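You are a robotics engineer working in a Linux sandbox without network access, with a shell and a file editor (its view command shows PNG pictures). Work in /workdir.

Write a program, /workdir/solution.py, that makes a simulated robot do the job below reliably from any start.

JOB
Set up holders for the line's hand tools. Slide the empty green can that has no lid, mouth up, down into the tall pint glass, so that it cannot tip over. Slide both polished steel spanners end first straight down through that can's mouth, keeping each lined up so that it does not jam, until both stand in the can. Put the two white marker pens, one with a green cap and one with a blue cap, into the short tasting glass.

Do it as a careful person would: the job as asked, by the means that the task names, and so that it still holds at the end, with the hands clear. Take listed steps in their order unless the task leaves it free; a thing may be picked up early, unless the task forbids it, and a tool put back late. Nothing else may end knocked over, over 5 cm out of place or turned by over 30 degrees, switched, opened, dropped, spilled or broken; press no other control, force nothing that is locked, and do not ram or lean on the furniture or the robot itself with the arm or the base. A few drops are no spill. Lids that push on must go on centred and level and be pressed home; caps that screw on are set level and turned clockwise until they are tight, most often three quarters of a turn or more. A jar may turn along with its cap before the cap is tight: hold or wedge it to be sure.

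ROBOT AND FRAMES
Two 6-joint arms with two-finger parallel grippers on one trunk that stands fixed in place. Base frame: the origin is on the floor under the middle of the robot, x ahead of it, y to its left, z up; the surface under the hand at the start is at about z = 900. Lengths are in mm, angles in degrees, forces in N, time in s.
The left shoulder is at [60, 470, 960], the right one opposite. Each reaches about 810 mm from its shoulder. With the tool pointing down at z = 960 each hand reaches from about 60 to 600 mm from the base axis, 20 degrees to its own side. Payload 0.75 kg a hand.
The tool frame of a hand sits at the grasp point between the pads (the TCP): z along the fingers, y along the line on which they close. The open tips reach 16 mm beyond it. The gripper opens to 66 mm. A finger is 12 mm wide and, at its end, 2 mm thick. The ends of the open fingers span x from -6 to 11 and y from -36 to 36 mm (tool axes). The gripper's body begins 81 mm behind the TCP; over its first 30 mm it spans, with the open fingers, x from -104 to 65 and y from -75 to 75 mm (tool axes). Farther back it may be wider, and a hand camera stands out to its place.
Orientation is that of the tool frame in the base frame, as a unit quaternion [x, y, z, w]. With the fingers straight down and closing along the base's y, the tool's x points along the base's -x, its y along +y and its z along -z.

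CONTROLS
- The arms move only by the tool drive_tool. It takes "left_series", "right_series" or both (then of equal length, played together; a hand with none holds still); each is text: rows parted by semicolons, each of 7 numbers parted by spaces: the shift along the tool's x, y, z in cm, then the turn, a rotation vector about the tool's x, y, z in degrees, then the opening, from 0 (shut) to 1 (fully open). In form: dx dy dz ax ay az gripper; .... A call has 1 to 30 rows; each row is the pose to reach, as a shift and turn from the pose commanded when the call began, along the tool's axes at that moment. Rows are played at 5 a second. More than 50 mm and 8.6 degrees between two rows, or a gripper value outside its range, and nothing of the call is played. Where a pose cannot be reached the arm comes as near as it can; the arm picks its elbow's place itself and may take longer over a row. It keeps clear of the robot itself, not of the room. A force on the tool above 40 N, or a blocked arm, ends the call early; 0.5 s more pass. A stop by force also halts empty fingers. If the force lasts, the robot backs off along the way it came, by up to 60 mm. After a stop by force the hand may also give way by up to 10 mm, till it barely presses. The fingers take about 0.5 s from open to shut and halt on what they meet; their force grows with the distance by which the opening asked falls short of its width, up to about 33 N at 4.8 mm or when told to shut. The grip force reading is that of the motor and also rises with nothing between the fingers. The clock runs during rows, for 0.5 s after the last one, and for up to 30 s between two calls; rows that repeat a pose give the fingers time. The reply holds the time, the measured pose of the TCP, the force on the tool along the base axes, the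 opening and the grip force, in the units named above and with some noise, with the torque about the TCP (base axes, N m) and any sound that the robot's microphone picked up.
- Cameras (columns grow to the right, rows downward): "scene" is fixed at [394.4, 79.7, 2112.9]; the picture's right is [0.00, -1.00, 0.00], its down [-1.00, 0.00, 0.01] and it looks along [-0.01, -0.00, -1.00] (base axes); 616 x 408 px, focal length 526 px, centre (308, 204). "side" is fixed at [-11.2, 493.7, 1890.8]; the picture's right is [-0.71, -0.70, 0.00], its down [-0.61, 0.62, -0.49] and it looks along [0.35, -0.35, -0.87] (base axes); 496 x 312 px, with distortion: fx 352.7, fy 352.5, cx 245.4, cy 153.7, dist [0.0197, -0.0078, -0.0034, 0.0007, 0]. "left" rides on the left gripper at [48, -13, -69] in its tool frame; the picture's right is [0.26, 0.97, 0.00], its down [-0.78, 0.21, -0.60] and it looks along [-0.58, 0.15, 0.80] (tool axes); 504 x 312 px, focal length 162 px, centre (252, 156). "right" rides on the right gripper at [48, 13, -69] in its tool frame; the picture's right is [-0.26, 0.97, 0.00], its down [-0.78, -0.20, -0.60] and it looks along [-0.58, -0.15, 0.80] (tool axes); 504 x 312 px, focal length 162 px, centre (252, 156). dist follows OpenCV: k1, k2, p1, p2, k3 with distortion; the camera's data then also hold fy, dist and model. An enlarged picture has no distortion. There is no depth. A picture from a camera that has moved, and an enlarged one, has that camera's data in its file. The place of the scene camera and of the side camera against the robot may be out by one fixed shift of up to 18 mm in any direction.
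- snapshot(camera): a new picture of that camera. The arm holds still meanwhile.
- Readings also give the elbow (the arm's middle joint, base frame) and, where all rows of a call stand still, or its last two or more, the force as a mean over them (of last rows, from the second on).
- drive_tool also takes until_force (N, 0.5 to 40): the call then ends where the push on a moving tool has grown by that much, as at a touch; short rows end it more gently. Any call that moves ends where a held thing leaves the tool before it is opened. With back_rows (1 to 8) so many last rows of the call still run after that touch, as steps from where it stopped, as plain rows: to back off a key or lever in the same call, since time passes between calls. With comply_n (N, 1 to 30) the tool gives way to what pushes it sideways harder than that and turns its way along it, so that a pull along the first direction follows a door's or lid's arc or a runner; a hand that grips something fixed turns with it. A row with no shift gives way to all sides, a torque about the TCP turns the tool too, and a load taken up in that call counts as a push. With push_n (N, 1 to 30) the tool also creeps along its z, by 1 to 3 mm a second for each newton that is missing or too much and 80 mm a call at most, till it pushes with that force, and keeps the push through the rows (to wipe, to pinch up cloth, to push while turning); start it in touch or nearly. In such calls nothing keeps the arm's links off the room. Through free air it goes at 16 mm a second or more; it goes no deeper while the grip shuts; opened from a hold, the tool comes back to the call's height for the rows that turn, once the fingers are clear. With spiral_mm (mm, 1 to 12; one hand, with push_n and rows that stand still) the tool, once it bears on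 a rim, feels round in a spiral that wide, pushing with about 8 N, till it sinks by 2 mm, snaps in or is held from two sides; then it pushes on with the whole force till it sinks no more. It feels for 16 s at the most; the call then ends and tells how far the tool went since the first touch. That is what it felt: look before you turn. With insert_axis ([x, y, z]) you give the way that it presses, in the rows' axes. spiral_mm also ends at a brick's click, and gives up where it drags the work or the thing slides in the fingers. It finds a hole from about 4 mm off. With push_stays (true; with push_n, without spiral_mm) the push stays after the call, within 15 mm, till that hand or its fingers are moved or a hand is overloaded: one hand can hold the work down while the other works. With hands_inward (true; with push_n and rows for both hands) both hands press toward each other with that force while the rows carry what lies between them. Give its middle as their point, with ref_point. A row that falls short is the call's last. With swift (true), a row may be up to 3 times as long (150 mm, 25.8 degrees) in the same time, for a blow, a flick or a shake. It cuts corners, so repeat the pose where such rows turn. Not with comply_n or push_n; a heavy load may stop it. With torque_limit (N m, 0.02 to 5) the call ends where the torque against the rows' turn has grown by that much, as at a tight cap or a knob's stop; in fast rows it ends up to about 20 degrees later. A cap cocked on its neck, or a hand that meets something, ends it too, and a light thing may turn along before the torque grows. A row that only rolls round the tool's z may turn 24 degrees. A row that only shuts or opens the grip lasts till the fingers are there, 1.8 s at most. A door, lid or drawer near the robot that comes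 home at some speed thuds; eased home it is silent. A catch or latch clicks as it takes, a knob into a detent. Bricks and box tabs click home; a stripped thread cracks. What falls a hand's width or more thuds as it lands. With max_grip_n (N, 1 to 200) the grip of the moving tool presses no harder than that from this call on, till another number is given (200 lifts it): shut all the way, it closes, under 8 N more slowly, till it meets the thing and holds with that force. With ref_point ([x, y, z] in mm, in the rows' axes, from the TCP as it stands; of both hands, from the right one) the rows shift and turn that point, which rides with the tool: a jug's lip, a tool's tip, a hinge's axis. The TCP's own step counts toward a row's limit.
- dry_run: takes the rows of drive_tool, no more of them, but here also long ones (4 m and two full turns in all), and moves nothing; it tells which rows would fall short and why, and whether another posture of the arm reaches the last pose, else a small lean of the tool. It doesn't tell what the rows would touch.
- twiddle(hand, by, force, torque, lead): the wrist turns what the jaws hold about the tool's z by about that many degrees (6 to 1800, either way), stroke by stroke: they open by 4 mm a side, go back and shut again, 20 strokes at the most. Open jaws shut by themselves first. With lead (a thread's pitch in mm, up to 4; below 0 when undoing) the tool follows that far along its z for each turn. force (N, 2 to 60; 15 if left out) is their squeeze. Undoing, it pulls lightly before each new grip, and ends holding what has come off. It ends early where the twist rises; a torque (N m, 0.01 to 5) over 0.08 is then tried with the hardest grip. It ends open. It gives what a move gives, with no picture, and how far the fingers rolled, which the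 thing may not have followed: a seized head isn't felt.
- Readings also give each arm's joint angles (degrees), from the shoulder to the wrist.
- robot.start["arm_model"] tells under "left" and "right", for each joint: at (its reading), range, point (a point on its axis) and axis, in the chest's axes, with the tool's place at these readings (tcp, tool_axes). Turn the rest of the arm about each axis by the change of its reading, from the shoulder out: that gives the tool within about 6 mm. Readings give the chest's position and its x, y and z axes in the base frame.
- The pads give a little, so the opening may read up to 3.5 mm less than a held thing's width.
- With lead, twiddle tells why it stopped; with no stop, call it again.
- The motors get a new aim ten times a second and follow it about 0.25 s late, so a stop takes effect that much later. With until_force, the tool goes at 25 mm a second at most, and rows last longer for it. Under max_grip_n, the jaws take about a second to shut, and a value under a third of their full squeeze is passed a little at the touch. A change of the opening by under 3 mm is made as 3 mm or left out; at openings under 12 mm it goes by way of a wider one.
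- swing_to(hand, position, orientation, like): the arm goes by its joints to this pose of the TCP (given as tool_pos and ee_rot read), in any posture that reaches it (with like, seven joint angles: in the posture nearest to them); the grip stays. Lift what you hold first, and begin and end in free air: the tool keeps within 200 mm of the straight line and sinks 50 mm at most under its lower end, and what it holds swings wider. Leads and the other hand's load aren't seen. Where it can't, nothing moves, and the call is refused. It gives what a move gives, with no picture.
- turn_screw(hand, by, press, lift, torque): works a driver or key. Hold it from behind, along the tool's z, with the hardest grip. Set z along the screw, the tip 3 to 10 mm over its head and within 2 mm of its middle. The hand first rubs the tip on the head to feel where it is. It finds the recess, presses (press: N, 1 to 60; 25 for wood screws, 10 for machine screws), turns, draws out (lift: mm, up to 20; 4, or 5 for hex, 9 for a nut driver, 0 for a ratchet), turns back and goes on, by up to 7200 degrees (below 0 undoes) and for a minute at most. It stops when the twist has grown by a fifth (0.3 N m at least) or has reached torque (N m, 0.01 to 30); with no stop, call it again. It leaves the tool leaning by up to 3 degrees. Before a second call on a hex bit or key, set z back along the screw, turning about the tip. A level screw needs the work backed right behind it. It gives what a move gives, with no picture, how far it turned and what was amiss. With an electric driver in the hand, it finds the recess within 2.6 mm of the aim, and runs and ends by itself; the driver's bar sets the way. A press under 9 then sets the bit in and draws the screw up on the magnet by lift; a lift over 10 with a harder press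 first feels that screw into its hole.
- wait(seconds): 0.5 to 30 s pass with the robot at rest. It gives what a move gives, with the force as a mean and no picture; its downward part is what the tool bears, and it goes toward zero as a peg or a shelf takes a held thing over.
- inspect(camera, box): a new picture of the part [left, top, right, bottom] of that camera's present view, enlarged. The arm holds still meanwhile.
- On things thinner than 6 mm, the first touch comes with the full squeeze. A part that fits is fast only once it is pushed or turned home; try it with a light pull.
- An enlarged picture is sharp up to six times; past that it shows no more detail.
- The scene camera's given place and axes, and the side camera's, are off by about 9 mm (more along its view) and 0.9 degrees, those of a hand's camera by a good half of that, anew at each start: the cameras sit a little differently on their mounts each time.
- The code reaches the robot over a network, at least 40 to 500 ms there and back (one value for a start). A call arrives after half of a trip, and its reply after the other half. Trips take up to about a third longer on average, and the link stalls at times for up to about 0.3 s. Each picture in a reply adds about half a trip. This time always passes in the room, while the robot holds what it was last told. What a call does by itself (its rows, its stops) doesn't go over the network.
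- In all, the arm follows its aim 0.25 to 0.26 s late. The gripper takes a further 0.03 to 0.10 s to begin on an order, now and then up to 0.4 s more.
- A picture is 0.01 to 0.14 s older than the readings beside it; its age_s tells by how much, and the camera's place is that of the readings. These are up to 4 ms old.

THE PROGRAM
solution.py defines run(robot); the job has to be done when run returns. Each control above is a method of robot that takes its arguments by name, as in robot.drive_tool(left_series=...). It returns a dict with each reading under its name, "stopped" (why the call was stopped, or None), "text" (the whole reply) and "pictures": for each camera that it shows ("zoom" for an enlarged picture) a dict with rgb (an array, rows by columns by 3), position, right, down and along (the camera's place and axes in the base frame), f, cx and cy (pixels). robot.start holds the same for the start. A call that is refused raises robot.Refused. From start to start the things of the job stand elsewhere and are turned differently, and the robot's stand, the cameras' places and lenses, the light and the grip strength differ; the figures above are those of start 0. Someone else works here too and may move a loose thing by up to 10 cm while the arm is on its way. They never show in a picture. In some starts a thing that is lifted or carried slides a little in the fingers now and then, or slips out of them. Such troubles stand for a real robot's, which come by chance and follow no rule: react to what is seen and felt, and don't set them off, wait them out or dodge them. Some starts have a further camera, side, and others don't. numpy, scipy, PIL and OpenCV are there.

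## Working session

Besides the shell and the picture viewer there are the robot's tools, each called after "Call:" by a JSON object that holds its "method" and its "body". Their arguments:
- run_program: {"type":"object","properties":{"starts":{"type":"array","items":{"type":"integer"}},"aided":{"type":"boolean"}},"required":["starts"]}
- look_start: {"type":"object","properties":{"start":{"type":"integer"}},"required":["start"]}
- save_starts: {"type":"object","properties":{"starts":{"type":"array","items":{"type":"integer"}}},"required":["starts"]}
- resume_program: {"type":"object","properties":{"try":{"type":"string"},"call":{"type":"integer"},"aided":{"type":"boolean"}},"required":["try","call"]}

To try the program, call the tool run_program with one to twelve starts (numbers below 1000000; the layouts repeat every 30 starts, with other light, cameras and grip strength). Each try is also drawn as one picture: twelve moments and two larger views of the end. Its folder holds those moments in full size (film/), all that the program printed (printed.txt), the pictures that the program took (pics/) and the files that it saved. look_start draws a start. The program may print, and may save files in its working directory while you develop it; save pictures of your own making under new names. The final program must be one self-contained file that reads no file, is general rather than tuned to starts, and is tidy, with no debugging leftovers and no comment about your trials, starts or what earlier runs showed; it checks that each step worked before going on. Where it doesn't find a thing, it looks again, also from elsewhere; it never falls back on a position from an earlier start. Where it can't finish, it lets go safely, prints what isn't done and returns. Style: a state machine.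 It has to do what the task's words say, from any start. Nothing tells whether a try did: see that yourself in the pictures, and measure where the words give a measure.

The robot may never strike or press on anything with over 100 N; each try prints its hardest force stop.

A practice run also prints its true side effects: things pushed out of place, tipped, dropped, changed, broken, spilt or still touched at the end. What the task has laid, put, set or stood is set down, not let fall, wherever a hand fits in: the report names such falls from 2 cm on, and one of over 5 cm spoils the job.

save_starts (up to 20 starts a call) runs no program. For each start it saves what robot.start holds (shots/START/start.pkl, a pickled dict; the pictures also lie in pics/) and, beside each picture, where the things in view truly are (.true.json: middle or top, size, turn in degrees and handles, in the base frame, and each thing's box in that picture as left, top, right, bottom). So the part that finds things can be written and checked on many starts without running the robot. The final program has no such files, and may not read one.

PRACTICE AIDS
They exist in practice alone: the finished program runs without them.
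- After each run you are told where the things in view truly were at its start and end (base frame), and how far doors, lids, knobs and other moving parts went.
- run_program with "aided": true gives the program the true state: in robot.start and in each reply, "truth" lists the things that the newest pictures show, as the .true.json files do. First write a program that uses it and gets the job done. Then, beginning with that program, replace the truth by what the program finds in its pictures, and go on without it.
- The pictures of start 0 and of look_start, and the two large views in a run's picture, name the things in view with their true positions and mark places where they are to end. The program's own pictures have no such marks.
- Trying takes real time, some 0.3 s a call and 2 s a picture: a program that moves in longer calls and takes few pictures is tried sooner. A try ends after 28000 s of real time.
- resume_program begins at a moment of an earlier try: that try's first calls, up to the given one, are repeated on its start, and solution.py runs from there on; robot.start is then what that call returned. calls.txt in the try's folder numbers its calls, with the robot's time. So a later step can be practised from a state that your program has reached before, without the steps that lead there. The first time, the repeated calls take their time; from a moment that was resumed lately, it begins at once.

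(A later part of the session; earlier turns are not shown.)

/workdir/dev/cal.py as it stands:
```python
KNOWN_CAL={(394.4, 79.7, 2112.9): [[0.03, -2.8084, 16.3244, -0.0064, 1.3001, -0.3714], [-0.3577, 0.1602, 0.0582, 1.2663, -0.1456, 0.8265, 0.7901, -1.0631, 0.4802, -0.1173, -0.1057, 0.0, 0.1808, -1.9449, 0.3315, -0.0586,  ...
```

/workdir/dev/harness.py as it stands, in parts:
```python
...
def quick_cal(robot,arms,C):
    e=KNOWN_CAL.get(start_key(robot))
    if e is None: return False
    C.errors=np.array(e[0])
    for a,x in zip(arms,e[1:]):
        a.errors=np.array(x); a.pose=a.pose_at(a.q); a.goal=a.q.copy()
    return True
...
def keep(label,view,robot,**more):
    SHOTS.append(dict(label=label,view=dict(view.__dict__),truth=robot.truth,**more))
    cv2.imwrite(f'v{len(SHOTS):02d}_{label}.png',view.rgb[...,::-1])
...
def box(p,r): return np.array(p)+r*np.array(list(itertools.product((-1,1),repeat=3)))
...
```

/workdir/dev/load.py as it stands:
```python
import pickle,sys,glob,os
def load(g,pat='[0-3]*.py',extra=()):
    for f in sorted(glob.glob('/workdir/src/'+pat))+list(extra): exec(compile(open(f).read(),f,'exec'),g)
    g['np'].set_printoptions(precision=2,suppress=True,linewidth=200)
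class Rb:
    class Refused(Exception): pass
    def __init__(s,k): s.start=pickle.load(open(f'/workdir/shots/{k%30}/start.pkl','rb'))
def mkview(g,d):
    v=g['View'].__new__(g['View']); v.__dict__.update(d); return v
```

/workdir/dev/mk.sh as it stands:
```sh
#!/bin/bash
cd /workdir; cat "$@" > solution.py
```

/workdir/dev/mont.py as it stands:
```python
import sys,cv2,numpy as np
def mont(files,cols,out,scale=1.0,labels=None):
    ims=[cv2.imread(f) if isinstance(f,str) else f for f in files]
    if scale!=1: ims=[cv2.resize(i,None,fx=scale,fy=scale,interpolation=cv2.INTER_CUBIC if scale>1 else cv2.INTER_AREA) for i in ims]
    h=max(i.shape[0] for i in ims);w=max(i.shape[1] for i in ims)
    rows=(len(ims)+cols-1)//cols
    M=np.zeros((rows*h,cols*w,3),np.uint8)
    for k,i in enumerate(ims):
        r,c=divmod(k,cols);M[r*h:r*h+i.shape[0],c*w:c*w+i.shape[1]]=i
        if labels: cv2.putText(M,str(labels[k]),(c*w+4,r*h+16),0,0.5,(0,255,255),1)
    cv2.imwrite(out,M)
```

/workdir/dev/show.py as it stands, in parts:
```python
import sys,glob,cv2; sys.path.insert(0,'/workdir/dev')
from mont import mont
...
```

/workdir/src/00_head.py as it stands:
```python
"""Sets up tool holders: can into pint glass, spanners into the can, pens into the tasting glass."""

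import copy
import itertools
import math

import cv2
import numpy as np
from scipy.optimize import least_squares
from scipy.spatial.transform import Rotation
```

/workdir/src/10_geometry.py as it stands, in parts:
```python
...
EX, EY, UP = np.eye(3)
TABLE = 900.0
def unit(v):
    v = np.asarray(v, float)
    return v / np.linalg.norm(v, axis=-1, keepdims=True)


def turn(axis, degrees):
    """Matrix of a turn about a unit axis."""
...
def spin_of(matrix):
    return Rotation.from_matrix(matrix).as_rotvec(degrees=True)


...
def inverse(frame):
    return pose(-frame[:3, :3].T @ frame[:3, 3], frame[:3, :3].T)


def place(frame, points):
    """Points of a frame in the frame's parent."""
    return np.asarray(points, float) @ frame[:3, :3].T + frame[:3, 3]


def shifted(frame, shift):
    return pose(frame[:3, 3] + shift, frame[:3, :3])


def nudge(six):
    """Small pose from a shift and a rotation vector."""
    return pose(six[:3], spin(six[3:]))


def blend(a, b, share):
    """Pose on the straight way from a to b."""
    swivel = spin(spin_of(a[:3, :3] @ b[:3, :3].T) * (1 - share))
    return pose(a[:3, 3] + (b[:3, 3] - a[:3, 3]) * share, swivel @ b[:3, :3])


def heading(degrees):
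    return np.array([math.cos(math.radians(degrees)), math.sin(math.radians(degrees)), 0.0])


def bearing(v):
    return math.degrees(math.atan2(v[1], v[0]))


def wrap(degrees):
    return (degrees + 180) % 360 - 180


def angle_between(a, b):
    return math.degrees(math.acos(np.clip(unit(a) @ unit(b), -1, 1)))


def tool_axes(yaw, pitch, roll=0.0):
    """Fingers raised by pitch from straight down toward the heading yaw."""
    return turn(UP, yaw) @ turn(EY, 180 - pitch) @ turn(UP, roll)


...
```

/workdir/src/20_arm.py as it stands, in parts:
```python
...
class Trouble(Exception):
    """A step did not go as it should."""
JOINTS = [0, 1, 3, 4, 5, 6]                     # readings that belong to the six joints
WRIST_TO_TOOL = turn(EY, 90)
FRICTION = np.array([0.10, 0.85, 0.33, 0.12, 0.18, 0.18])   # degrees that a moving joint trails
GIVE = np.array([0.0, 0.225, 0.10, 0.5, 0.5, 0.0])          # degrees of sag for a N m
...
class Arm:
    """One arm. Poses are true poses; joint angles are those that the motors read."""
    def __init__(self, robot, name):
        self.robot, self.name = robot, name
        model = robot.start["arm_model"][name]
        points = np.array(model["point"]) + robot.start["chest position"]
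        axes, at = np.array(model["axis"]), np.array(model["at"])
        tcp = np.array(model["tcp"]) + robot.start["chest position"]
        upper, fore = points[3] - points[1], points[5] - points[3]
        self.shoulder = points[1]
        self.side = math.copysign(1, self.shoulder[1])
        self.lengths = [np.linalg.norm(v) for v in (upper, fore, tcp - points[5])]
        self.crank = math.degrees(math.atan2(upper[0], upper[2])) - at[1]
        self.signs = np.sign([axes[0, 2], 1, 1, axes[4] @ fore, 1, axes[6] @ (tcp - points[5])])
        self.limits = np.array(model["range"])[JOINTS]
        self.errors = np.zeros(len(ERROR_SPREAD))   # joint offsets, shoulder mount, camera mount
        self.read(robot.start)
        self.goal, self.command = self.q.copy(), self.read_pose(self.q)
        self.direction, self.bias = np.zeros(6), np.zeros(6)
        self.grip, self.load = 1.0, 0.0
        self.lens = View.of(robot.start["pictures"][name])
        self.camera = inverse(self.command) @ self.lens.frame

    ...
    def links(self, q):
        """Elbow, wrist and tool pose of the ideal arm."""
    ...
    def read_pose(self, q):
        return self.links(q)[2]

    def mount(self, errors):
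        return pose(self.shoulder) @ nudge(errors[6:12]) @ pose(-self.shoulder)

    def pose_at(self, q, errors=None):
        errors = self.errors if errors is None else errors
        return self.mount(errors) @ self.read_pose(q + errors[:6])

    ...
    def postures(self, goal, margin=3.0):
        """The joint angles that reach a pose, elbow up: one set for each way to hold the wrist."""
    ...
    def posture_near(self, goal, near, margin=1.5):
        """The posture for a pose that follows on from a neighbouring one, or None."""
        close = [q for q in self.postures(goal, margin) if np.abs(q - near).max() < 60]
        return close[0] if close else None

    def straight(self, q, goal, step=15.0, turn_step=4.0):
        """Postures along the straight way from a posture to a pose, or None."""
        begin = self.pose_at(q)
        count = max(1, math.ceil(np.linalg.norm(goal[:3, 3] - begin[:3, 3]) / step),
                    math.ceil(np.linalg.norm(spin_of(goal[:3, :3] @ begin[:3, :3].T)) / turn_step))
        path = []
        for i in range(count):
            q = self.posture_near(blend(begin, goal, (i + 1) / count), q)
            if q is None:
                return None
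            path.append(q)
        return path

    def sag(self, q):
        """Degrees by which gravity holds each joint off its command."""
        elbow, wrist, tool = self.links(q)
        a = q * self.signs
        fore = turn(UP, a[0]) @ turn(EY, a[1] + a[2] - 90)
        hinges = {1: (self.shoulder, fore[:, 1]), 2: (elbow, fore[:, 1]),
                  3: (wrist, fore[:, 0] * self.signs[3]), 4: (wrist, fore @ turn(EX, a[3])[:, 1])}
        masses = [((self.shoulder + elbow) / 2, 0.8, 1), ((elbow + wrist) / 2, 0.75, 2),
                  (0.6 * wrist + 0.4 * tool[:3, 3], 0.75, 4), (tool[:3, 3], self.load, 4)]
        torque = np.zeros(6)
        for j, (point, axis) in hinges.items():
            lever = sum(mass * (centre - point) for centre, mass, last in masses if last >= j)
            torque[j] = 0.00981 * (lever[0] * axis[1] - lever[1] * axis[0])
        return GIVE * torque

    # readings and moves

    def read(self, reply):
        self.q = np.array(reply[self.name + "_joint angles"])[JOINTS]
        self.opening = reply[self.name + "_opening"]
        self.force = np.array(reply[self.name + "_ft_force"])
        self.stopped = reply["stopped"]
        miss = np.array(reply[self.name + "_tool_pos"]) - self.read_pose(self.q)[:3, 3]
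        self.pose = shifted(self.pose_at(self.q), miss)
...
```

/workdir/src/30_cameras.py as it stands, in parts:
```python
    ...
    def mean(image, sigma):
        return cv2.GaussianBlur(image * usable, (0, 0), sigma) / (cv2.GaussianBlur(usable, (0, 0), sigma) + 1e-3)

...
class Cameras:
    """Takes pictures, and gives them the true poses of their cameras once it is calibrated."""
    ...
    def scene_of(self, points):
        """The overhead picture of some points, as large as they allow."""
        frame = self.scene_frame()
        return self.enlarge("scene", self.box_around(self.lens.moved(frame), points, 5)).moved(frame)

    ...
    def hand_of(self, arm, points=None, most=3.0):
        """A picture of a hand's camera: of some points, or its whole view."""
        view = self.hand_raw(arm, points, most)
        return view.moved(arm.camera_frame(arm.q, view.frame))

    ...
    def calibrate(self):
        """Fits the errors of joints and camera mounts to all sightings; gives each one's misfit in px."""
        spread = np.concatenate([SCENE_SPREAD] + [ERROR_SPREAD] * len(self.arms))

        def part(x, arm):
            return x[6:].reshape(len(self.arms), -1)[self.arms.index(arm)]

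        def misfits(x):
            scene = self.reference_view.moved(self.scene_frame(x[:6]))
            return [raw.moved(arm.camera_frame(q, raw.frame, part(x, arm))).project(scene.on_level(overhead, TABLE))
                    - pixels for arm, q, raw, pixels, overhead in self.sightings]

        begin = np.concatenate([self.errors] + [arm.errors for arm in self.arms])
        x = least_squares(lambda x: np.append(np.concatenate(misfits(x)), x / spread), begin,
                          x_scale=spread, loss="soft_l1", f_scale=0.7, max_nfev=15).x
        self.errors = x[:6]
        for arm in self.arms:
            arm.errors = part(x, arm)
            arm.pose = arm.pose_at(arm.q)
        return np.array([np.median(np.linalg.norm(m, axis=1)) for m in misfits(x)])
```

```bash
cd /workdir; python3 - <<'E'
p='src/20_arm.py'; s=open(p).read()
s=s.replace("FRICTION = np.array([0.10, 0.85, 0.33, 0.12, 0.18, 0.18])","FRICTION = np.array([0.10, 0.88, 0.32, 0.12, 0.17, 0.22])")
s=s.replace("""        self.direction, self.bias = np.zeros(6), np.zeros(6)
""","""        self.home = self.q.copy()
        self.direction = np.zeros(6)
        self.lead = np.array([-FRICTION, FRICTION])  # of each joint's command, going down and going up
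""")
a=s.index("    # readings and moves")
s=s[:a]+'''    def strain(self, q):
        """Grows where the arm is imprecise: stretched out, with a straight wrist, near a joint's end."""
        reach = np.linalg.norm(self.links(q)[1] - self.shoulder)
        wrist = min(abs(q[4]), abs(q[4] + self.errors[4]))
        room = min((q - self.limits[:, 0]).min(), (self.limits[:, 1] - q).min())
        return max(0, (reach - 555) / 20) ** 2 + max(0, (16 - wrist) / 7) ** 2 + max(0, (8 - room) / 4) ** 2

    # readings and moves

    def read(self, reply):
        self.q = np.array(reply[self.name + "_joint angles"])[JOINTS]
        self.opening = reply[self.name + "_opening"]
        self.stopped = reply["stopped"]
        tcp = self.read_pose(self.q)[:3, 3]
        slope = np.array([self.read_pose(self.q + step)[:3, 3] - tcp for step in np.eye(6)[:3]]).T
        self.q[:3] += np.linalg.solve(slope.T @ slope + 0.3 * np.eye(3), slope.T @ (reply[self.name + "_tool_pos"] - tcp))

    @property
    def pose(self):
        return self.pose_at(self.q)

    def wait(self, seconds=0.5):
        self.read(self.robot.wait(seconds=seconds))

    def aim(self, q, direction):
        """The pose to command so that the soft joints come to q, moving in that direction."""
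        q = q - self.sag(q) + self.lead.mean(0) + direction * (self.lead[1] - self.lead[0]) / 2
        return self.read_pose(np.clip(q, self.limits[:, 0] + 0.5, self.limits[:, 1] - 0.5))

    def check_stop(self):
        if self.stopped:
            self.goal, self.command = self.q.copy(), self.read_pose(self.q)
            self.direction = np.zeros(6)
            raise Trouble(f"the {self.name} arm was stopped: {self.stopped}")

    def play(self, aims, **options):
        """Drives through poses of the ideal arm, in as many rows and calls as it takes."""
        rows, last = [], self.command
        for aim in aims:
            way = inverse(last) @ aim
            count = max(1, math.ceil(np.linalg.norm(way[:3, 3]) / 45),
                        math.ceil(np.linalg.norm(spin_of(way[:3, :3])) / 8))
            rows += [blend(last, aim, (i + 1) / count) for i in range(count)]
            last = aim
        for first in range(0, len(rows), 30):
            batch = rows[first:first + 30]
            steps = [inverse(self.command) @ row for row in batch]
            series = ";".join(" ".join(f"{x:.4f}" for x in (*(step[:3, 3] / 10), *spin_of(step[:3, :3]), self.grip))
                              for step in steps)
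            try:
                self.read(self.robot.drive_tool(**{self.name + "_series": series}, **options))
            except self.robot.Refused as refusal:
                raise Trouble(f"a move of the {self.name} arm was refused: {refusal}") from None
            self.check_stop()
            self.command = batch[-1]

    def follow(self, path):
        """Goes through closely spaced postures, leading each joint by its friction, then eases off."""
        aims, last = [], self.q
        for q in path:
            self.direction = np.where(np.abs(q - last) > 0.04, np.sign(q - last), 0.0)
            aims.append(self.aim(q, self.direction))
            last = q
        self.goal = last
        self.play(aims + [aims[-1]] * 2 + [self.aim(last, 0.5 * self.direction)])

    def swing(self, q):
        """Goes to a posture by the joints, in legs that are short enough to run straight."""
        self.lead = np.array([-FRICTION, FRICTION])
        begin = self.q
        self.direction = np.where(np.abs(q - begin) > 0.5, np.sign(q - begin), 0.0)
        legs = max(1, math.ceil(np.abs((q - begin) / [60, 45, 45, 90, 60, 120]).max()))
        for leg in range(legs):
            stop = begin + (q - begin) * (leg + 1) / legs
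            aim = self.aim(stop, self.direction)
            try:
                self.read(self.robot.swing_to(hand=self.name, position=aim[:3, 3].tolist(),
                                              orientation=Rotation.from_matrix(aim[:3, :3]).as_quat().tolist(),
                                              like=np.insert(stop, 2, 0).tolist()))
            except self.robot.Refused as refusal:
                raise Trouble(f"the {self.name} arm cannot swing there: {refusal}") from None
            self.check_stop()
            self.command, self.goal = aim, stop

    def rest(self):
        """Takes the lead off the joints, so that they do not creep on."""
        self.direction = np.zeros(6)
        self.play([self.aim(self.goal, self.direction)])

    def miss(self, point=(0, 0, 0)):
        """What a point of the tool's frame still lacks of its goal."""
        return place(self.pose_at(self.goal), point) - place(self.pose, point)

    def settle(self, within=1.0, point=(0, 0, 0), tries=5):
        """Corrects in free air till a point of the tool is that near its goal; tells whether it is."""
        for _ in range(tries):
            if np.linalg.norm(self.miss(point)) < within:
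                return True
            gap = self.goal - self.q
            for row, way in enumerate((-1, 1)):
                self.lead[row] += np.where(self.direction == way, np.clip(0.6 * gap, -0.4, 0.4), 0.0)
            self.direction = np.where(np.abs(gap) > [0.05, 0.05, 0.06, 0.2, 0.12, 0.2], np.sign(gap), 0.0)
            self.play([self.aim(self.goal, self.direction)] * 3 + [self.aim(self.goal, 0.5 * self.direction)])
        return np.linalg.norm(self.miss(point)) < within

    def glide(self, *goals, step=15.0):
        """Moves the tool straight from pose to pose, by step mm in a row."""
        path = self.through(self.goal, goals, step)
        if path is None:
            raise Trouble(f"the {self.name} arm cannot go straight on from here")
        self.follow(path)

    def set_grip(self, width, force=200):
        """Opens to a width in mm, or shuts with that force when the width is 0."""
        self.grip = min(width / 66, 1.0)
        self.play([self.command] * (7 if width == 0 else 3), max_grip_n=force)


'''
a=s.index("    def straight(self"); b=s.index("    def sag(self")
s=s[:a]+'''    def through(self, q, goals, step):
        """Postures along straight ways from a posture through some poses, or None."""
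        path, begin = [], self.pose_at(q)
        for goal in goals:
            count = max(1, math.ceil(np.linalg.norm(goal[:3, 3] - begin[:3, 3]) / step),
                        math.ceil(np.linalg.norm(spin_of(goal[:3, :3] @ begin[:3, :3].T)) * 3 / step))
            for i in range(1, count + 1):
                q = self.posture_near(goal if i == count else blend(begin, goal, i / count), q)
                if q is None:
                    return None
                path.append(q)
            begin = goal
        return path

'''+s[b:]
open(p,'w').write(s)
p='src/30_cameras.py'; s=open(p).read()
s=s.replace("            arm.pose = arm.pose_at(arm.q)\n","")
open(p,'w').write(s)
p='dev/harness.py'; s=open(p).read()
s=s.replace("a.errors=np.array(x); a.pose=a.pose_at(a.q); a.goal=a.q.copy()","a.errors=np.array(x)")
open(p,'w').write(s)
p='src/00_head.py'; s=open(p).read()
s=s.replace("import math\n","import math\nfrom dataclasses import dataclass\n")
open(p,'w').write(s)
E
cat > src/40_things.py <<'E'
# -------------------------------------------------------- things and hands

@dataclass(frozen=True, eq=False)
class Kind:
    name: str
    length: float
    radius: float
    bore: float = 0.0       # radius of a holder's mouth
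    floor: float = 0.0      # how high over a holder's foot its contents come to rest


CAN = Kind("can", 154.0, 33.0, bore=26.5, floor=7.0)
PINT = Kind("pint glass", 150.0, 43.5, bore=39.0, floor=47.0)
TASTING = Kind("tasting glass", 92.0, 39.0, bore=36.0, floor=15.0)
SPANNER = Kind("spanner", 174.0, 10.0)
PEN = Kind("pen", 135.0, 9.0)
LYING_HEIGHT = {CAN: 33.0, SPANNER: 4.5, PEN: 9.0}


def axes_along(axis, across):
    """Axes with x along one direction and z as near as can be to another."""
    y = unit(np.cross(across, axis))
    return np.column_stack([axis, y, np.cross(axis, y)])


class Thing:
    """A thing at a pose. Its x axis points to its mouth, its cap or its open jaw."""

    def __init__(self, kind, frame):
        self.kind, self.frame = kind, frame

    @classmethod
    def standing(cls, kind, xy, foot=TABLE):
        return cls(kind, pose([xy[0], xy[1], foot + kind.length / 2], axes_along(UP, EX)))

    @classmethod
    def lying(cls, kind, xy, yaw):
        return cls(kind, pose([xy[0], xy[1], TABLE + LYING_HEIGHT[kind]], turn(UP, yaw)))

    @property
    def centre(self):
        return self.frame[:3, 3]

    @property
    def axis(self):
        return self.frame[:3, 0]

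    @property
    def upright(self):
        return abs(self.axis[2]) > 0.7

    def end(self, sign=1):
        return self.centre + sign * self.kind.length / 2 * self.axis

    def moved(self, frame):
        """The same thing, carried along by a change of frame."""
        return Thing(self.kind, frame @ self.frame)

    def distance(self, points):
        """How far points lie outside the rod or tube that holds the thing."""
        local = (points - self.centre) @ self.frame[:3, :3]
        along = np.abs(local[..., 0]) - self.kind.length / 2
        radius = np.hypot(local[..., 1], local[..., 2])
        across = radius - self.kind.radius
        if self.kind.bore:
            across = np.maximum(across, self.kind.bore - radius)
        return np.hypot(np.maximum(along, 0), np.maximum(across, 0)) + np.minimum(np.maximum(along, across), 0)

    def skin(self):
        along, angle = np.meshgrid(np.linspace(-0.5, 0.5, 7) * self.kind.length, np.arange(6) * math.pi / 3)
        ring = self.kind.radius * np.stack([np.cos(angle), np.sin(angle)], -1)
        return place(self.frame, np.dstack([along, ring]).reshape(-1, 3))


TIP_Z, TIP_EDGES, EDGE_SLOPES = 15.5, (-2.5, 7.5), (-0.445, 0.21)
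TIP = np.array([np.mean(TIP_EDGES), 0.0, TIP_Z])
HAND_BODY = np.array([(x, y, z) for xs, ys, zs in [
    ((-32, 32), (-75, -38, 0, 38, 75), (-70, -111)),        # rail
    ((65,), (-25, 25), (-58, -100)),                        # camera
    ((-70, -104), (-25, 25), (-81,)),                       # camera bracket
    ((-124, -70), (-25, 25), (-125,)),
    ((-35, 35), (-35, 35), (-150, -200))] for x in xs for y in ys for z in zs], float)


def finger_points(opening):
    """Points on the edges of both fingers, in the tool's frame."""
    back = np.array([0, 4, 8, 13, 18, 23, 28, 34, 40, 47, 55, 65, 75.0])
    return np.concatenate([np.column_stack([edge + slope * back, side * (opening / 2 + thick + flare * back), TIP_Z - back])
                           for edge, slope in zip(TIP_EDGES, EDGE_SLOPES) for side in (-1, 1)
                           for thick, flare in ((0, 0.08), (2.5, 0.3))])


def arm_points(arm, q, tool_points):
    """Points of the forearm and of a set that rides with the tool, at a posture."""
    elbow, wrist, tool = arm.links(q + arm.errors[:6])
    forearm = wrist + np.outer([0.2, 0.45, 0.7], elbow - wrist) - 35 * UP
    return place(arm.mount(arm.errors), np.vstack([place(tool, tool_points), forearm]))


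class Hold:
    """How a thing sits in the fingers; top is the sign of the end that is to be uppermost."""

    def __init__(self, thing, tool, top):
        self.thing, self.top = thing.moved(inverse(tool)), top
        self.foot, self.up = self.thing.end(-top), top * self.thing.axis

    def tool_pose(self, foot, up, yaw):
        """The pose that stands the thing on a point, along a direction, with the fingers heading yaw."""
        axes = axes_along(up, heading(yaw)) @ axes_along(self.up, UP).T
        return pose(foot - axes @ self.foot, axes)


E
cat > src/60_planner.py <<'E'
# ---------------------------------------------------------------- planning

@dataclass(frozen=True)
class Handling:
    """How a kind of thing is gripped and which way it takes into its holder."""
    widths: tuple       # the opening that shows a good grip
    force: float
    mass: float
    release: float      # the opening that lets it go
    first: tuple        # half way down and at the floor: (sideways offset of the foot, lean) ...
    second: tuple       # ... and the same where one stands in the holder already


HANDLING = {
    CAN: Handling((51.0, 57.0), 12, 0.02, 66, ((0, 0), (0, 0)), ()),
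    SPANNER: Handling((7.0, 20.0), 200, 0.08, 42, ((0, 0), (0, 6)), ((7, 0), (14, 1))),
    PEN: Handling((12.0, 23.0), 20, 0.02, 34, ((-3, 0), (-4, 15)), ((17, 0), (19, 3))),
}
GRIP_PLACES = {SPANNER: {-1: (59.0, 0.0), 1: (50.0, 3.0)}, PEN: {-1: (46.0, 0.0), 1: (46.0, 1.0)}}
HOVER, ABOVE, ENTRY = 65.0, 32.0, 8.0


@dataclass
class Pick:
    arm: Arm
    hover: np.ndarray       # posture
    grasp: np.ndarray       # pose
    width: float
    hold: Hold
    cost: float


@dataclass
class Put:
    yaw: float
    above: np.ndarray       # posture
    way: list               # poses: above, entry, half way, end
    drop: float
    cost: float


def rod_grasps(thing):
    """Ways to take a lying spanner or pen near an end: (cost, pose, opening, hold)."""
    rolls = (0, -8, 8, -16, 16) if thing.kind is PEN else (0,)
    for top, flip, tilt, roll, skew in itertools.product((-1, 1), (0, 180), range(-32, 41, 8), rolls, (0, -10, 10)):
        reach, dislike = GRIP_PLACES[thing.kind][top]
        spot = thing.centre + top * reach * thing.axis
        yaw = bearing(-top * thing.axis) + skew
        axes = turn(heading(yaw), roll) @ tool_axes(yaw, tilt, 180 + flip)
        width = 31.0 if abs(roll) > 10 else 38.0
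        tips = np.array([(x, y * (width / 2 + 2.5), TIP_Z) for x in TIP_EDGES for y in (-1, 1)]) - TIP
        depth = (spot[2] - TABLE - 1.0 + (tips @ axes[2]).min()) / -axes[2, 2]
        grasp = pose(spot - axes @ (TIP - depth * UP), axes)
        aligned = thing.moved(pose(spot, turn(UP, skew)) @ pose(-spot))
        cost = dislike + flip / 120 + (tilt / 24) ** 2 + (roll / 10) ** 2 + abs(skew) / 5
        yield cost, grasp, width, Hold(aligned, grasp, top)


def can_grasps(can, shoulder):
    """Ways to take the can by its top ring, with a finger's edge just over its shoulder."""
    if can.upright:
        fronts = [(abs(off) / 30, heading(bearing(can.centre - shoulder) + off)) for off in range(-45, 46, 15)]
    else:
        fronts = [(0.0, -UP)]
    for (dislike, front), side, pitch in itertools.product(fronts, (1, 0), (54, 62, 70, 78, 86)):
        across = axes_along(can.axis, front)
        front = across[:, 2]
        axes = np.column_stack([front, np.cross(can.axis, front), can.axis]) @ tool_axes(0, pitch, 0 if side else 180)
        edge = axes @ [-EDGE_SLOPES[side], 0, 1]
        corner = can.end() - 5.5 * can.axis + 9 * edge / (edge @ front)
        grasp = pose(corner - axes @ [TIP_EDGES[side], 0, TIP_Z], axes)
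        slant = math.degrees(math.asin(unit(edge) @ can.axis))
        yield dislike + (1 - side) * 2 + ((slant + 3) / 9) ** 2, grasp, 66.0, Hold(can, grasp, 1)


class Planner:
    """Chooses grips, ways into holders, places to watch from and routes."""

    def __init__(self, arms, bench):
        self.arms, self.bench = arms, bench

    def clearance(self, points, ignore=()):
        near = [thing.distance(points).min() for thing in self.bench.things if thing not in ignore]
        return min(near + [points[:, 2].min() - TABLE])

    def pick_for(self, arm, thing, cost, grasp, width, hold):
        """The best way down to one grasp, or None."""
        others = [t for t in self.bench.things if t is not thing]
        fingers, body = place(grasp, finger_points(width)), place(grasp, HAND_BODY)
        room = min([t.distance(fingers).min() for t in others] + [99])
        if room < 3 or self.clearance(body) < 7:
            return None
        inward = heading(bearing(arm.shoulder - grasp[:3, 3]))
        picks = []
        for q, back in itertools.product(arm.postures(grasp), (0, 30)):
            path = arm.through(q, [shifted(grasp, 25 * UP), shifted(grasp, HOVER * UP + back * inward)], 30)
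            if path is None:
                continue
            points = np.vstack([arm_points(arm, p, HAND_BODY) for p in [q] + path])
            space = self.clearance(np.vstack([points, arm_points(arm, path[-1], finger_points(66))]))
            if space >= 7:
                total = (cost + back / 60 + 1.5 * arm.strain(q) + 0.3 * arm.strain(path[-1]) + self.bench.risk(points)
                         + max(0, (12 - room) / 4) ** 2 + max(0, (25 - space) / 10) ** 2)
                picks.append(Pick(arm, path[-1], grasp, width, hold, total))
        return min(picks, key=lambda pick: pick.cost, default=None)

    def picks(self, thing):
        found = []
        for arm in self.arms:
            grasps = can_grasps(thing, arm.shoulder) if thing.kind is CAN else rod_grasps(thing)
            found += [self.pick_for(arm, thing, *grasp) for grasp in grasps if arm.postures(grasp[1])]
        return sorted(filter(None, found), key=lambda pick: pick.cost)

    def way_in(self, arm, hold, holder, inside, yaw, tilt):
        """Poses that take a held thing from above a holder down to its floor, and the height left to fall."""
        kind, handling = hold.thing.kind, HANDLING[hold.thing.kind]
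        if inside:
            top = inside[0].end(np.sign(inside[0].axis[2]))
            side, stations = heading(bearing(holder.end() - top)), handling.second
        else:
            side, stations = heading(yaw + (90 * arm.side if kind is PEN else 0)), handling.first
        inward = heading(bearing(arm.shoulder - holder.centre))

        def station(depth, offset, lean, tilt):
            up = unit(holder.axis + side * math.tan(math.radians(lean)) + inward * math.tan(math.radians(tilt)))
            return hold.tool_pose(holder.end() - depth * holder.axis + offset * side, up, yaw)

        floor = holder.kind.length - holder.kind.floor
        dip = kind.radius * math.sin(math.radians(tilt))
        entry = stations[0][0] if kind is PEN else 0.3 * stations[0][0]
        way = [station(-ABOVE - dip, entry, 0, 1.3 * tilt), station(-ENTRY - dip, entry, 0, tilt),
               station(0.45 * floor, *stations[0], 0)]
        fingers = np.vstack([finger_points(np.mean(handling.widths)), finger_points(handling.release)])
        for drop in range(0, 48, 2):
            end = station(floor - drop, *stations[1], 0)
            points = place(end, fingers)
            if min(thing.distance(points).min() for thing in [holder, *inside]) > 4:
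                return way + [end], drop
        return None, None

    def put_for(self, arm, hold, holder, inside, near=None):
        """The best way for a held thing into a holder, or None; near is a posture to go on from."""
        radial = bearing(holder.centre - arm.shoulder)
        options = sorted((abs(off) / 25 + (tilt / 4) ** 2, radial + off, tilt)
                         for off in (0, -12, 12, -24, 24, -40, 40, -60, 60) for tilt in (0, 4, 8, 12, 17))
        best = None
        for cost, yaw, tilt in options:
            if best and cost >= best.cost:
                break
            way, drop = self.way_in(arm, hold, holder, inside, yaw, tilt)
            if way is None:
                continue
            for q in arm.postures(way[0]):
                path = arm.through(q, way[1:], 35)
                if path is None:
                    continue
                points = np.vstack([arm_points(arm, p, HAND_BODY) for p in path])
                space = self.clearance(points)
                total = (cost + drop / 8 + max(0, (drop - 12) / 2) ** 2 + max(map(arm.strain, path))
                         + 0.3 * arm.strain(q) + max(0, (25 - space) / 10) ** 2 + self.bench.risk(points))
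                if near is not None:
                    total += np.abs(q - near).max() / 15
                if space >= 7 and (best is None or total < best.cost):
                    best = Put(yaw, q, way, drop, total)
        return best

    def transfer(self, thing, holder, inside):
        """The best pick from which the thing can go straight into the holder, and its cost."""
        best, lowest, puts = None, math.inf, {}
        for pick in self.picks(thing):
            if pick.cost >= lowest:
                break
            key = (pick.arm.name, pick.hold.top, *np.round(pick.hold.up[[0, 2]], 1))
            if key not in puts:
                puts[key] = self.put_for(pick.arm, pick.hold, holder, inside)
            if puts[key] and pick.cost + puts[key].cost < lowest:
                best, lowest = pick, pick.cost + puts[key].cost
        return best, lowest

    def lookout(self, arm, target, crossing, avoid, spare=()):
        """A posture from which a hand's camera sees a point from the side, well across the heading crossing."""
        radial = bearing(target - arm.shoulder)
        eye = (arm.camera @ nudge(arm.errors[12:]))[:3, 3]
        hand = np.vstack([HAND_BODY, finger_points(66)[::4]])
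        options = []
        for off, dip, distance, roll in itertools.product(range(-45, 46, 15), (12, 22, 32), range(240, 521, 40), (-90, 90)):
            yaw = radial + off
            cost = distance / 50 + ((abs(wrap(yaw - crossing)) - 75) / 20) ** 2 + ((dip - 24) / 12) ** 2
            options.append((cost + sum(3 * (abs(wrap(yaw - used)) < 12) for used in spare), yaw, dip, distance, roll))
        best, lowest = None, math.inf
        for cost, yaw, dip, distance, roll in sorted(options):
            if cost >= lowest:
                break
            sight = tool_axes(yaw, 90 - dip, roll)
            axes = sight @ turn(EY, 12)
            for q in arm.postures(pose(target - distance * sight[:, 2] - axes @ eye, axes)):
                points = arm_points(arm, q, hand)
                line = target - np.outer(np.arange(90, distance, 20), sight[:, 2])
                gap = np.linalg.norm(points[:, None] - avoid, axis=2).min() if len(avoid) else 999
                total = cost + 0.3 * arm.strain(q) + self.bench.risk(points) + 5 * (self.clearance(line) < 25)
                if self.clearance(points) > 45 and gap > 90 and total < lowest:
                    best, lowest = q, total
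        return best

    def route(self, arm, goal, hold=None, avoid=()):
        """Postures by which an arm gets to a goal, lifted as far as it takes to keep well clear."""
        riders = np.vstack([HAND_BODY, finger_points(66)[::4]] + ([hold.thing.skin()] if hold else []))

        def leg(a, b):
            count = max(2, math.ceil(np.abs((b - a) / [3, 3, 3, 8, 6, 10]).max()))
            danger = 0.0
            for share in np.arange(1, count + 1) / count:
                points = arm_points(arm, a + (b - a) * share, riders)
                space = self.clearance(points)
                if len(avoid):
                    space = min(space, np.linalg.norm(points[:, None] - avoid, axis=2).min() - 30)
                danger += max(0, (55 - space) / 25) ** 2 + 1000 * (space < 5) + self.bench.risk(points)
            return danger

        lifts = [np.array([0, -angle, 0, 0, 0, 0]) for angle in (0, 8, 16, 28)]
        starts = [(leg(arm.q, arm.q + lift) if lift.any() else 0, arm.q + lift) for lift in lifts]
        ends = [(leg(goal + lift, goal) if lift.any() else 0, goal + lift) for lift in lifts]
        routes = [(up + leg(a, b) + down + (arm.q - a + goal - b)[1] / 16, [a, b, goal])
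                  for (up, a), (down, b) in itertools.product(starts, ends) if min(a[1], b[1]) > arm.limits[1, 0] + 5]
        danger, stops = min(routes, key=lambda route: route[0])
        if danger >= 1000:
            raise Trouble(f"no clear route for the {arm.name} arm")
        return [b for a, b in zip([arm.q] + stops, stops) if np.abs(b - a).max() > 0.01]


E
cat > dev/truthlib.py <<'E'

KIND_OF={'open can':CAN,'sample glass':PINT,'tasting glass':TASTING,'spanner':SPANNER,'rail spanner':SPANNER,'marker pen':PEN}
def thing_of(t):
    k=KIND_OF[t['name']]; c=t['centre']
    if k in (PINT,TASTING) or (k is CAN and c[2]>960): return Thing.standing(k,c,c[2]-k.length/2)
    return Thing.lying(k,c,t['yaw'])
def layout(s):
    import glob,json
    T={}
    for f in glob.glob(f'/workdir/shots/{s%30}/pics/*.true.json'):
        for t in json.load(open(f))['things']:
            if t['name'] in KIND_OF: T[(t['name'],tuple(t['centre']))]=t
    return [thing_of(t) for _,t in sorted(T.items())]
E
cat > dev/plantest.py <<'E'
import sys,time; sys.path.insert(0,'/workdir/dev')
from load import *
load(globals(),pat='[0-46]*.py',extra=['/workdir/dev/truthlib.py'])
class B:
    def risk(s,p): return 0
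for s in map(int,sys.argv[1:]) if len(sys.argv)>1 else range(30):
    r=Rb(s); arms=[Arm(r,'left'),Arm(r,'right')]; b=B(); b.things=layout(s); P=Planner(arms,b); o=f'{s:2d}'; t0=time.time()
    holder={CAN:[t for t in b.things if t.kind is PINT][0],PEN:[t for t in b.things if t.kind is TASTING][0]}
    for kind in (CAN,SPANNER,PEN):
        inside=[]
        for th in [t for t in b.things if t.kind is kind]:
            pick,c=P.transfer(th,holder[kind],inside)
            b.things.remove(th)
            if pick is None: o+=f' |{kind.name[:3]} NONE'; continue
            put=P.put_for(pick.arm,pick.hold,holder[kind],inside); a=pick.arm
            other=arms[1-arms.index(a)]
            lo=P.lookout(other,holder[kind].end()+50*UP,put.yaw,arm_points(a,put.above,HAND_BODY))
            a.q=pick.hover; rt=P.route(a,put.above,pick.hold); a.q=a.home
            pitch=180-angle_between(pick.hold.up,UP); tl=angle_between(place(put.way[1],pick.hold.up)-put.way[1][:3,3],UP)
            o+=f' |{kind.name[:3]} {a.name[0]}{pick.hold.top:+d}{"f" if pick.hold.up[0]>0 else ""} {pick.cost:.0f}+{put.cost:.0f} p{pitch:.0f} t{tl:.0f} y{wrap(put.yaw-bearing(holder[kind].centre-a.shoulder)):.0f} d{put.drop} r{len(rt)}'+(' NOLOOK' if lo is None else '')
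            done=pick.hold.thing.moved(shifted(put.way[-1],-put.drop*UP)); b.things.append(done); inside.append(done)
            if kind is CAN: holder[SPANNER]=done
    print(o,f'{time.time()-t0:.0f}s',flush=True)
E
(python3 dev/plantest.py 0 2 4 5 8 14 > /tmp/p1 &  python3 dev/plantest.py 17 19 20 21 25 28 > /tmp/p2; wait); cat /tmp/p1 /tmp/p2
```

```text
 0 |can l+1 1+0 p78 t0 y-12 d0 r2 |spa l-1 0+2 p82 t0 y-12 d12 r2 |spa l+1 3+19 p74 t0 y-12 d20 r3 |pen r-1 0+0 p90 t0 y0 d0 r2 |pen r-1 0+0 p90 t0 y0 d0 r2 13s
 2 |can l+1 1+0 p78 t0 y-12 d0 r3 |spa l-1 0+2 p82 t0 y-12 d12 r2 |spa l+1 5+19 p74 t0 y-12 d20 r3 |pen l-1 0+1 p98 t0 y12 d0 r2 |pen r-1 1+0 p106 t0 y0 d0 r3 10s
 4 |can l+1 1+2 p86 t4 y-12 d0 r3 |spa l-1 0+4 p82 t4 y0 d12 r2 |spa l-1 0+6 p82 t4 y12 d12 r2 |pen r-1 0+0 p74 t0 y12 d0 r2 |pen r-1 0+0 p90 t0 y0 d0 r2 13s
 5 |can l+1 1+0 p78 t0 y-12 d0 r2 |spa l-1 0+2 p82 t0 y-12 d12 r2 |spa l-1 0+2 p82 t0 y-12 d12 r3 |pen r-1 0+0 p90 t0 y0 d0 r2 |pen r-1 0+0 p90 t0 y0 d0 r3 10s
 8 |can l+1 1+1 p78 t4 y12 d0 r2 |spa l-1 3+3 p82 t4 y12 d12 r2 |spa l-1 3+5 p74 t4 y-12 d12 r3 |pen r-1 0+0 p98 t0 y0 d0 r2 |pen r+1 2+1 p90 t0 y12 d0 r2 9s
14 |can l+1 1+0 p78 t0 y-12 d0 r3 |spa l-1 0+2 p82 t0 y-12 d12 r2 |spa l-1 0+2 p82 t0 y-12 d12 r2 |pen l-1 0+4 p98 t4 y0 d0 r2 |pen r-1 1+0 p98 t0 y0 d0 r2 9s
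17 |can l+1 1+2 p86 t4 y-12 d0 r2 |spa l-1 0+6 p82 t4 y0 d12 r2 |spa l-1 0+7 p82 t4 y0 d12 r2 |pen r+1 1+0 p90 t0 y0 d0 r2 |pen r-1 0+0 p90 t0 y0 d0 r2 15s
19 |can l+1 1+0 p78 t0 y-12 d0 r2 |spa l-1 0+2 p74 t0 y0 d12 r3 |spa l-1 0+2 p82 t0 y-12 d12 r3 |pen r+1 1+0 p90 t0 y0 d0 r2 |pen r+1 2+0 p90 t0 y0 d0 r2 7s
20 |can l+1 1+0 p78 t0 y-12 d0 r2 |spa l-1 0+2 p82 t0 y-12 d12 r2 |spa l-1 1+2 p82 t0 y-12 d12 r3 |pen r-1 0+0 p98 t0 y0 d0 r2 |pen r-1 3+1 p82 t0 y-12 d0 r3 8s
21 |can l+1 1+2 p78 t4 y-12 d0 r3 |spa l-1 0+4 p82 t4 y0 d12 r2 |spa l-1 2+5 p82 t4 y12 d12 r2 |pen r-1 0+0 p98 t0 y0 d0 r2 |pen r-1 0+1 p98 t0 y0 d0 r2 13sTraceback (most recent call last):
  File "/workdir/dev/plantest.py", line 18, in <module>
    a.q=pick.hover; rt=P.route(a,put.above,pick.hold); a.q=a.home
                       ~~~~~~~^^^^^^^^^^^^^^^^^^^^^^^
  File "/workdir/src/60_planner.py", line 227, in route
    raise Trouble(f"no clear route for the {arm.name} arm")
Trouble: no clear route for the left arm
```

```bash
cd /workdir; python3 - <<'E'
p='src/60_planner.py'; s=open(p).read()
s=s.replace("lifts = [np.array([0, -angle, 0, 0, 0, 0]) for angle in (0, 8, 16, 28)]","lifts = [np.array([0, -back, bend, 0, 0, 0]) for back, bend in ((0, 0), (8, 0), (16, 0), (28, 0), (20, 12), (36, 18))]")
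s=s.replace("""    release: float      # the opening that lets it go
""","""    release: dict       # the opening that lets it go, by the end that is on top
""").replace("12, 0.02, 66,","12, 0.02, {1: 66},").replace("0.08, 42,","0.08, {-1: 28, 1: 38},").replace("0.02, 34,","0.02, {-1: 32, 1: 32},")
s=s.replace("finger_points(handling.release)","finger_points(handling.release[hold.top])").replace("[holder, *inside]) > 4:","[holder, *inside]) > 3:")
open(p,'w').write(s)
E
python3 dev/plantest.py 25 28 0
cat > exp/e7.py <<'E'

class B:
    def risk(s,p): return 0
def experiment(robot):
    arms=[Arm(robot,'left'),Arm(robot,'right')]; C=Cameras(robot,arms); assert quick_cal(robot,arms,C)
    b=B(); b.things=[thing_of(t) for t in robot.truth if t['name'] in KIND_OF]; P=Planner(arms,b)
    holder={CAN:[t for t in b.things if t.kind is PINT][0],PEN:[t for t in b.things if t.kind is TASTING][0]}
    def travel(a,q,hold=None,avoid=()):
        for stop in P.route(a,q,hold,avoid): a.swing(stop)
    def near(kind,c):
        ts=[t for t in robot.truth if KIND_OF.get(t['name']) is kind]
        t=min(ts,key=lambda t:np.linalg.norm(t['centre']-c),default=None)
        return t and f"true-pred {t['centre']-c} tilt {t.get('tilt')} ft {t['foot_top_z']}"
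    for kind in (CAN,SPANNER,PEN):
        inside=[]; H=HANDLING[kind]
        for th in [t for t in b.things if t.kind is kind]:
            t0=time.time(); nm=kind.name[:3]
            pick,c=P.transfer(th,holder[kind],inside); a=pick.arm; other=arms[1-arms.index(a)]; hold=pick.hold
            def st(tag): print(' ',tag,'miss',a.miss(),'op',a.opening,'F',np.array(robot.last.get(a.name+'_ft_force',[0])),near(kind,hold.thing.moved(a.pose).centre),robot.n)
            def shot(tag,view): keep(nm+'_'+tag,view,robot,tool=a.pose,opening=a.opening,hold=hold.thing.frame,top=hold.top,kind=kind.name,holder=holder[kind].frame,grasp=pick.grasp)
            print(nm,a.name,'top',hold.top,'pitch',180-angle_between(hold.up,UP))
            travel(a,pick.hover); a.rest(); shot('hover',C.hand_of(a))
            a.grip=pick.width/66
            a.glide(shifted(pick.grasp,25*UP),shifted(pick.grasp,8*UP),step=12); m=a.miss(); n=robot.n; ok=a.settle(1.2,TIP); print('  settle',m,a.miss(),robot.n-n)
            a.glide(pick.grasp,step=4); m=a.miss(); n=robot.n; a.settle(1.2,TIP,3);  print('  settle',m,a.miss(),robot.n-n)
            a.set_grip(0,H.force); hold=Hold(pick.hold.thing.moved(pick.grasp),a.pose,hold.top); shot('shut',C.hand_of(a)); st('shut')
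            b.things.remove(th); a.load=H.mass
            a.glide(shifted(pick.grasp,25*UP),a.pose_at(pick.hover),step=12); shot('lift',C.hand_of(a)); st('lift')
            put=P.put_for(a,hold,holder[kind],inside)
            travel(a,put.above,hold); a.rest()
            mouth=holder[kind].end()
            lo=P.lookout(other,mouth+55*UP,put.yaw,arm_points(a,put.above,HAND_BODY)); travel(other,lo,avoid=arm_points(a,a.q,HAND_BODY)); other.rest()
            span=np.vstack([box(mouth-20*UP,45),box(a.pose[:3,3],30)])
            shot('above',C.hand_of(other,span,6)); st('above'); shot('abovescene',C.scene_of(span))
            a.glide(put.way[1],step=8); a.settle(1.5,hold.foot); st('entry')
            a.glide(*put.way[2:],step=8); shot('end',C.hand_of(other,box(mouth,60),6)); st(f'end drop {put.drop}')
            a.set_grip(H.release[hold.top]); a.load=0; shot('rel',C.hand_of(other,box(mouth,60),6)); st('rel')
            here=a.pose; back=heading(put.yaw+180)
            a.glide(shifted(here,14*UP+4*back),step=7); a.grip=1.0; a.glide(shifted(here,45*UP+30*back),shifted(here,70*UP+60*back))
            done=hold.thing.moved(shifted(put.way[-1],-put.drop*UP)); b.things.append(done); inside.append(done)
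            if kind is CAN: holder[SPANNER]=done
            travel(a,a.home,avoid=arm_points(other,other.q,HAND_BODY)); shot('done',C.hand_of(other,box(mouth,60),6)); print('  done',near(kind,done.centre))
            travel(other,other.home); shot('donescene',C.scene_of(box(mouth,60))); print('  time',round(time.time()-t0))
E
dev/mk.sh src/[0-46]*.py dev/cal.py dev/harness.py dev/truthlib.py exp/e7.py
```

```text
25 |can l+1 1+1 p78 t0 y12 d0 r2 |spa l-1 0+2 p74 t4 y0 d6 r2 |spa l-1 1+3 p82 t0 y12 d12 r3 |pen r-1 0+0 p90 t0 y0 d0 r2 |pen r-1 0+0 p90 t0 y0 d0 r2 8s
28 |can l+1 1+2 p78 t4 y12 d0 r3 |spa r-1 0+3 p82 t4 y0 d10 r3 |spa l-1 2+21 p98 t4 y24 d20 r2 |pen r-1 0+0 p90 t0 y0 d0 r2 |pen r-1 0+0 p90 t0 y0 d0 r2 14s
 0 |can l+1 1+0 p78 t0 y-12 d0 r2 |spa l-1 1+1 p66 t0 y0 d4 r2 |spa l+1 5+12 p58 t0 y0 d18 r3 |pen r-1 0+0 p90 t0 y0 d0 r2 |pen r-1 0+0 p90 t0 y0 d0 r2 12s
```

Call:
{"method": "run_program", "body": {"starts": [6], "aided": true}}

```text
start 6: the program crashed; ended at 24 s after 13 calls; force stops 0; side effects: none; picture: runs/011_start6/film.png
truly, at the start (base frame, mm): open can middle [379.0, -17.0, 977.0], turned 164.0 degrees; sample glass middle [585.0, 281.0, 975.0], turned 145.0 degrees; spanner middle [416.0, 324.0, 904.0], turned 85.0 degrees; rail spanner middle [327.0, 146.0, 904.0], turned -89.0 degrees; marker pen middle [422.0, -225.0, 909.0], turned -108.0 degrees; tasting glass middle [501.0, -90.0, 946.0], turned -172.0 degrees; marker pen middle [305.0, -197.0, 909.0], turned -108.0 degrees; can tab middle [535.0, -619.0, 1054.0], turned to -0.0 degrees (shut 0.0, open 85.0); pilsner can middle [524.0, -620.0, 978.0], turned -85.0 degrees; can tab middle [520.0, -730.0, 1054.0], turned to -0.0 degrees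 (shut 0.0, open 85.0); green start button middle [600.0, -443.0, 967.0], slid to -0.0 (shut 0.0, open 5.0); red stop button middle [600.0, -517.0, 967.0], slid to -0.0 (shut 0.0, open 5.0); can tab middle [608.0, -652.0, 1099.0], turned to -0.0 degrees (shut 0.0, open 85.0); dark ale can middle [612.0, -661.0, 1023.0], turned 28.0 degrees; dark ale can middle [524.0, -740.0, 978.0], turned -50.0 degrees; emergency stop middle [665.0, -524.0, 985.0], slid to 0.0 (shut 0.0, open 7.0)
truly, at the end (base frame, mm): open can middle [381.0, -15.0, 977.0], turned 161.0 degrees; sample glass middle [585.0, 281.0, 975.0], turned 145.0 degrees; spanner middle [416.0, 324.0, 904.0], turned 85.0 degrees; rail spanner middle [327.0, 146.0, 904.0], turned -89.0 degrees; marker pen middle [422.0, -225.0, 909.0], turned -108.0 degrees; tasting glass middle [501.0, -90.0, 946.0], turned -172.0 degrees; marker pen middle [305.0, -197.0, 909.0], turned -108.0 degrees; can tab middle [535.0, -619.0, 1054.0], turned to -0.0 degrees (shut 0.0, open 85.0); pilsner can middle [524.0, -620.0, 978.0], turned -85.0 degrees; can tab middle [520.0, -730.0, 1054.0], turned to -0.0 degrees (shut 0.0, open 85.0); green start button middle [600.0, -443.0, 967.0], slid to -0.0 (shut 0.0, open 5.0); red stop button middle [600.0, -517.0, 967.0], slid to -0.0 (shut 0.0, open 5.0); can tab middle [608.0, -652.0, 1099.0], turned to -0.0 degrees (shut 0.0, open 85.0); dark ale can middle [612.0, -661.0, 1023.0], turned 28.0 degrees; dark ale can middle [524.0, -740.0, 978.0], turned -50.0 degrees; emergency stop middle [665.0, -524.0, 985.0], slid to 0.0 (shut 0.0, open 7.0)
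truly, parts that move: can tab turns from 0 (shut) to 85 (open) degrees: -0 at the start, -0 to -0 on the way, -0 at the end; can tab turns from 0 (shut) to 85 (open) degrees: -0 at the start, -0 to -0 on the way, -0 at the end; green start button slides from 0 (shut) to 5 (open) mm: -0 at the start, -0 to -0 on the way, -0 at the end; red stop button slides from 0 (shut) to 5 (open) mm: -0 at the start, -0 to -0 on the way, -0 at the end; can tab turns from 0 (shut) to 85 (open) degrees: -0 at the start, -0 to -0 on the way, -0 at the end; emergency stop slides from 0 (shut) to 7 (open) mm: 0 at the start, 0 to 0 on the way, 0 at the end
can left top 1 pitch 78.0
  settle [ 0.6 -1.4 -2. ] [0.5 0.2 0.5] 4
  settle [-0.2  0.3 -0.5] [-0.2  0.3 -0.5] 0
  shut miss [ 0.7  1.1 -1.3] op 53.3 F [0] true-pred [ 3.  1. -0.] tilt 0 ft [900.0, 1055.0] 12
Traceback (most recent call last):
  File "solution.py", line 931, in run
    try: experiment(Spy(robot))
         ~~~~~~~~~~^^^^^^^^^^^^
  File "solution.py", line 973, in experiment
    a.glide(shifted(pick.grasp,25*UP),a.pose_at(pick.hover),step=12); shot('lift',C.hand_of(a)); st('lift')
    ~~~~~~~^^^^^^^^^^^^^^^^^^^^^^^^^^^^^^^^^^^^^^^^^^^^^^^^^^^^^^^^^
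  File "solution.py", line 379, in glide
    self.follow(path)
    ~~~~~~~~~~~^^^^^^
  File "solution.py", line 333, in follow
    self.play(aims + [aims[-1]] * 2 + [self.aim(last, 0.5 * self.direction)])
    ~~~~~~~~~^^^^^^^^^^^^^^^^^^^^^^^^^^^^^^^^^^^^^^^^^^^^^^^^^^^^^^^^^^^^^^^^
  File "solution.py", line 322, in play
    self.check_stop()
    ~~~~~~~~~~~~~~~^^
  File "solution.py", line 302, in check_stop
    raise Trouble(f"the {self.name} arm was stopped: {self.stopped}")
<run_path>.Trouble: the left arm was stopped: stopped in row 4 (left hand): the held thing left the tool; the commanded pose is now the measured one
```

```bash
cd /workdir; python3 - <<'E'
import sys,glob,cv2; sys.path.insert(0,'dev')
from mont import mont
f=sorted(glob.glob('runs/011_start6/v*.png')); ims=[cv2.resize(cv2.imread(x)[::-1,::-1][60:260,100:400],None,fx=2,fy=2,interpolation=cv2.INTER_CUBIC) for x in f]
g=sorted(glob.glob('runs/011_start6/film/*')); print(g[-3:],cv2.imread(g[-1]).shape)
mont(ims,2,'view/a.png')
E
cat runs/011_start6/calls.txt | tail -4
```

```text
['runs/011_start6/film/09_24s.png', 'runs/011_start6/film/10_24s.png', 'runs/011_start6/film/11_24s.png'] (400, 640, 3)
10 17.6 s drive_tool
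11 20.7 s drive_tool
12 21.1 s inspect
13 24.0 s drive_tool
```

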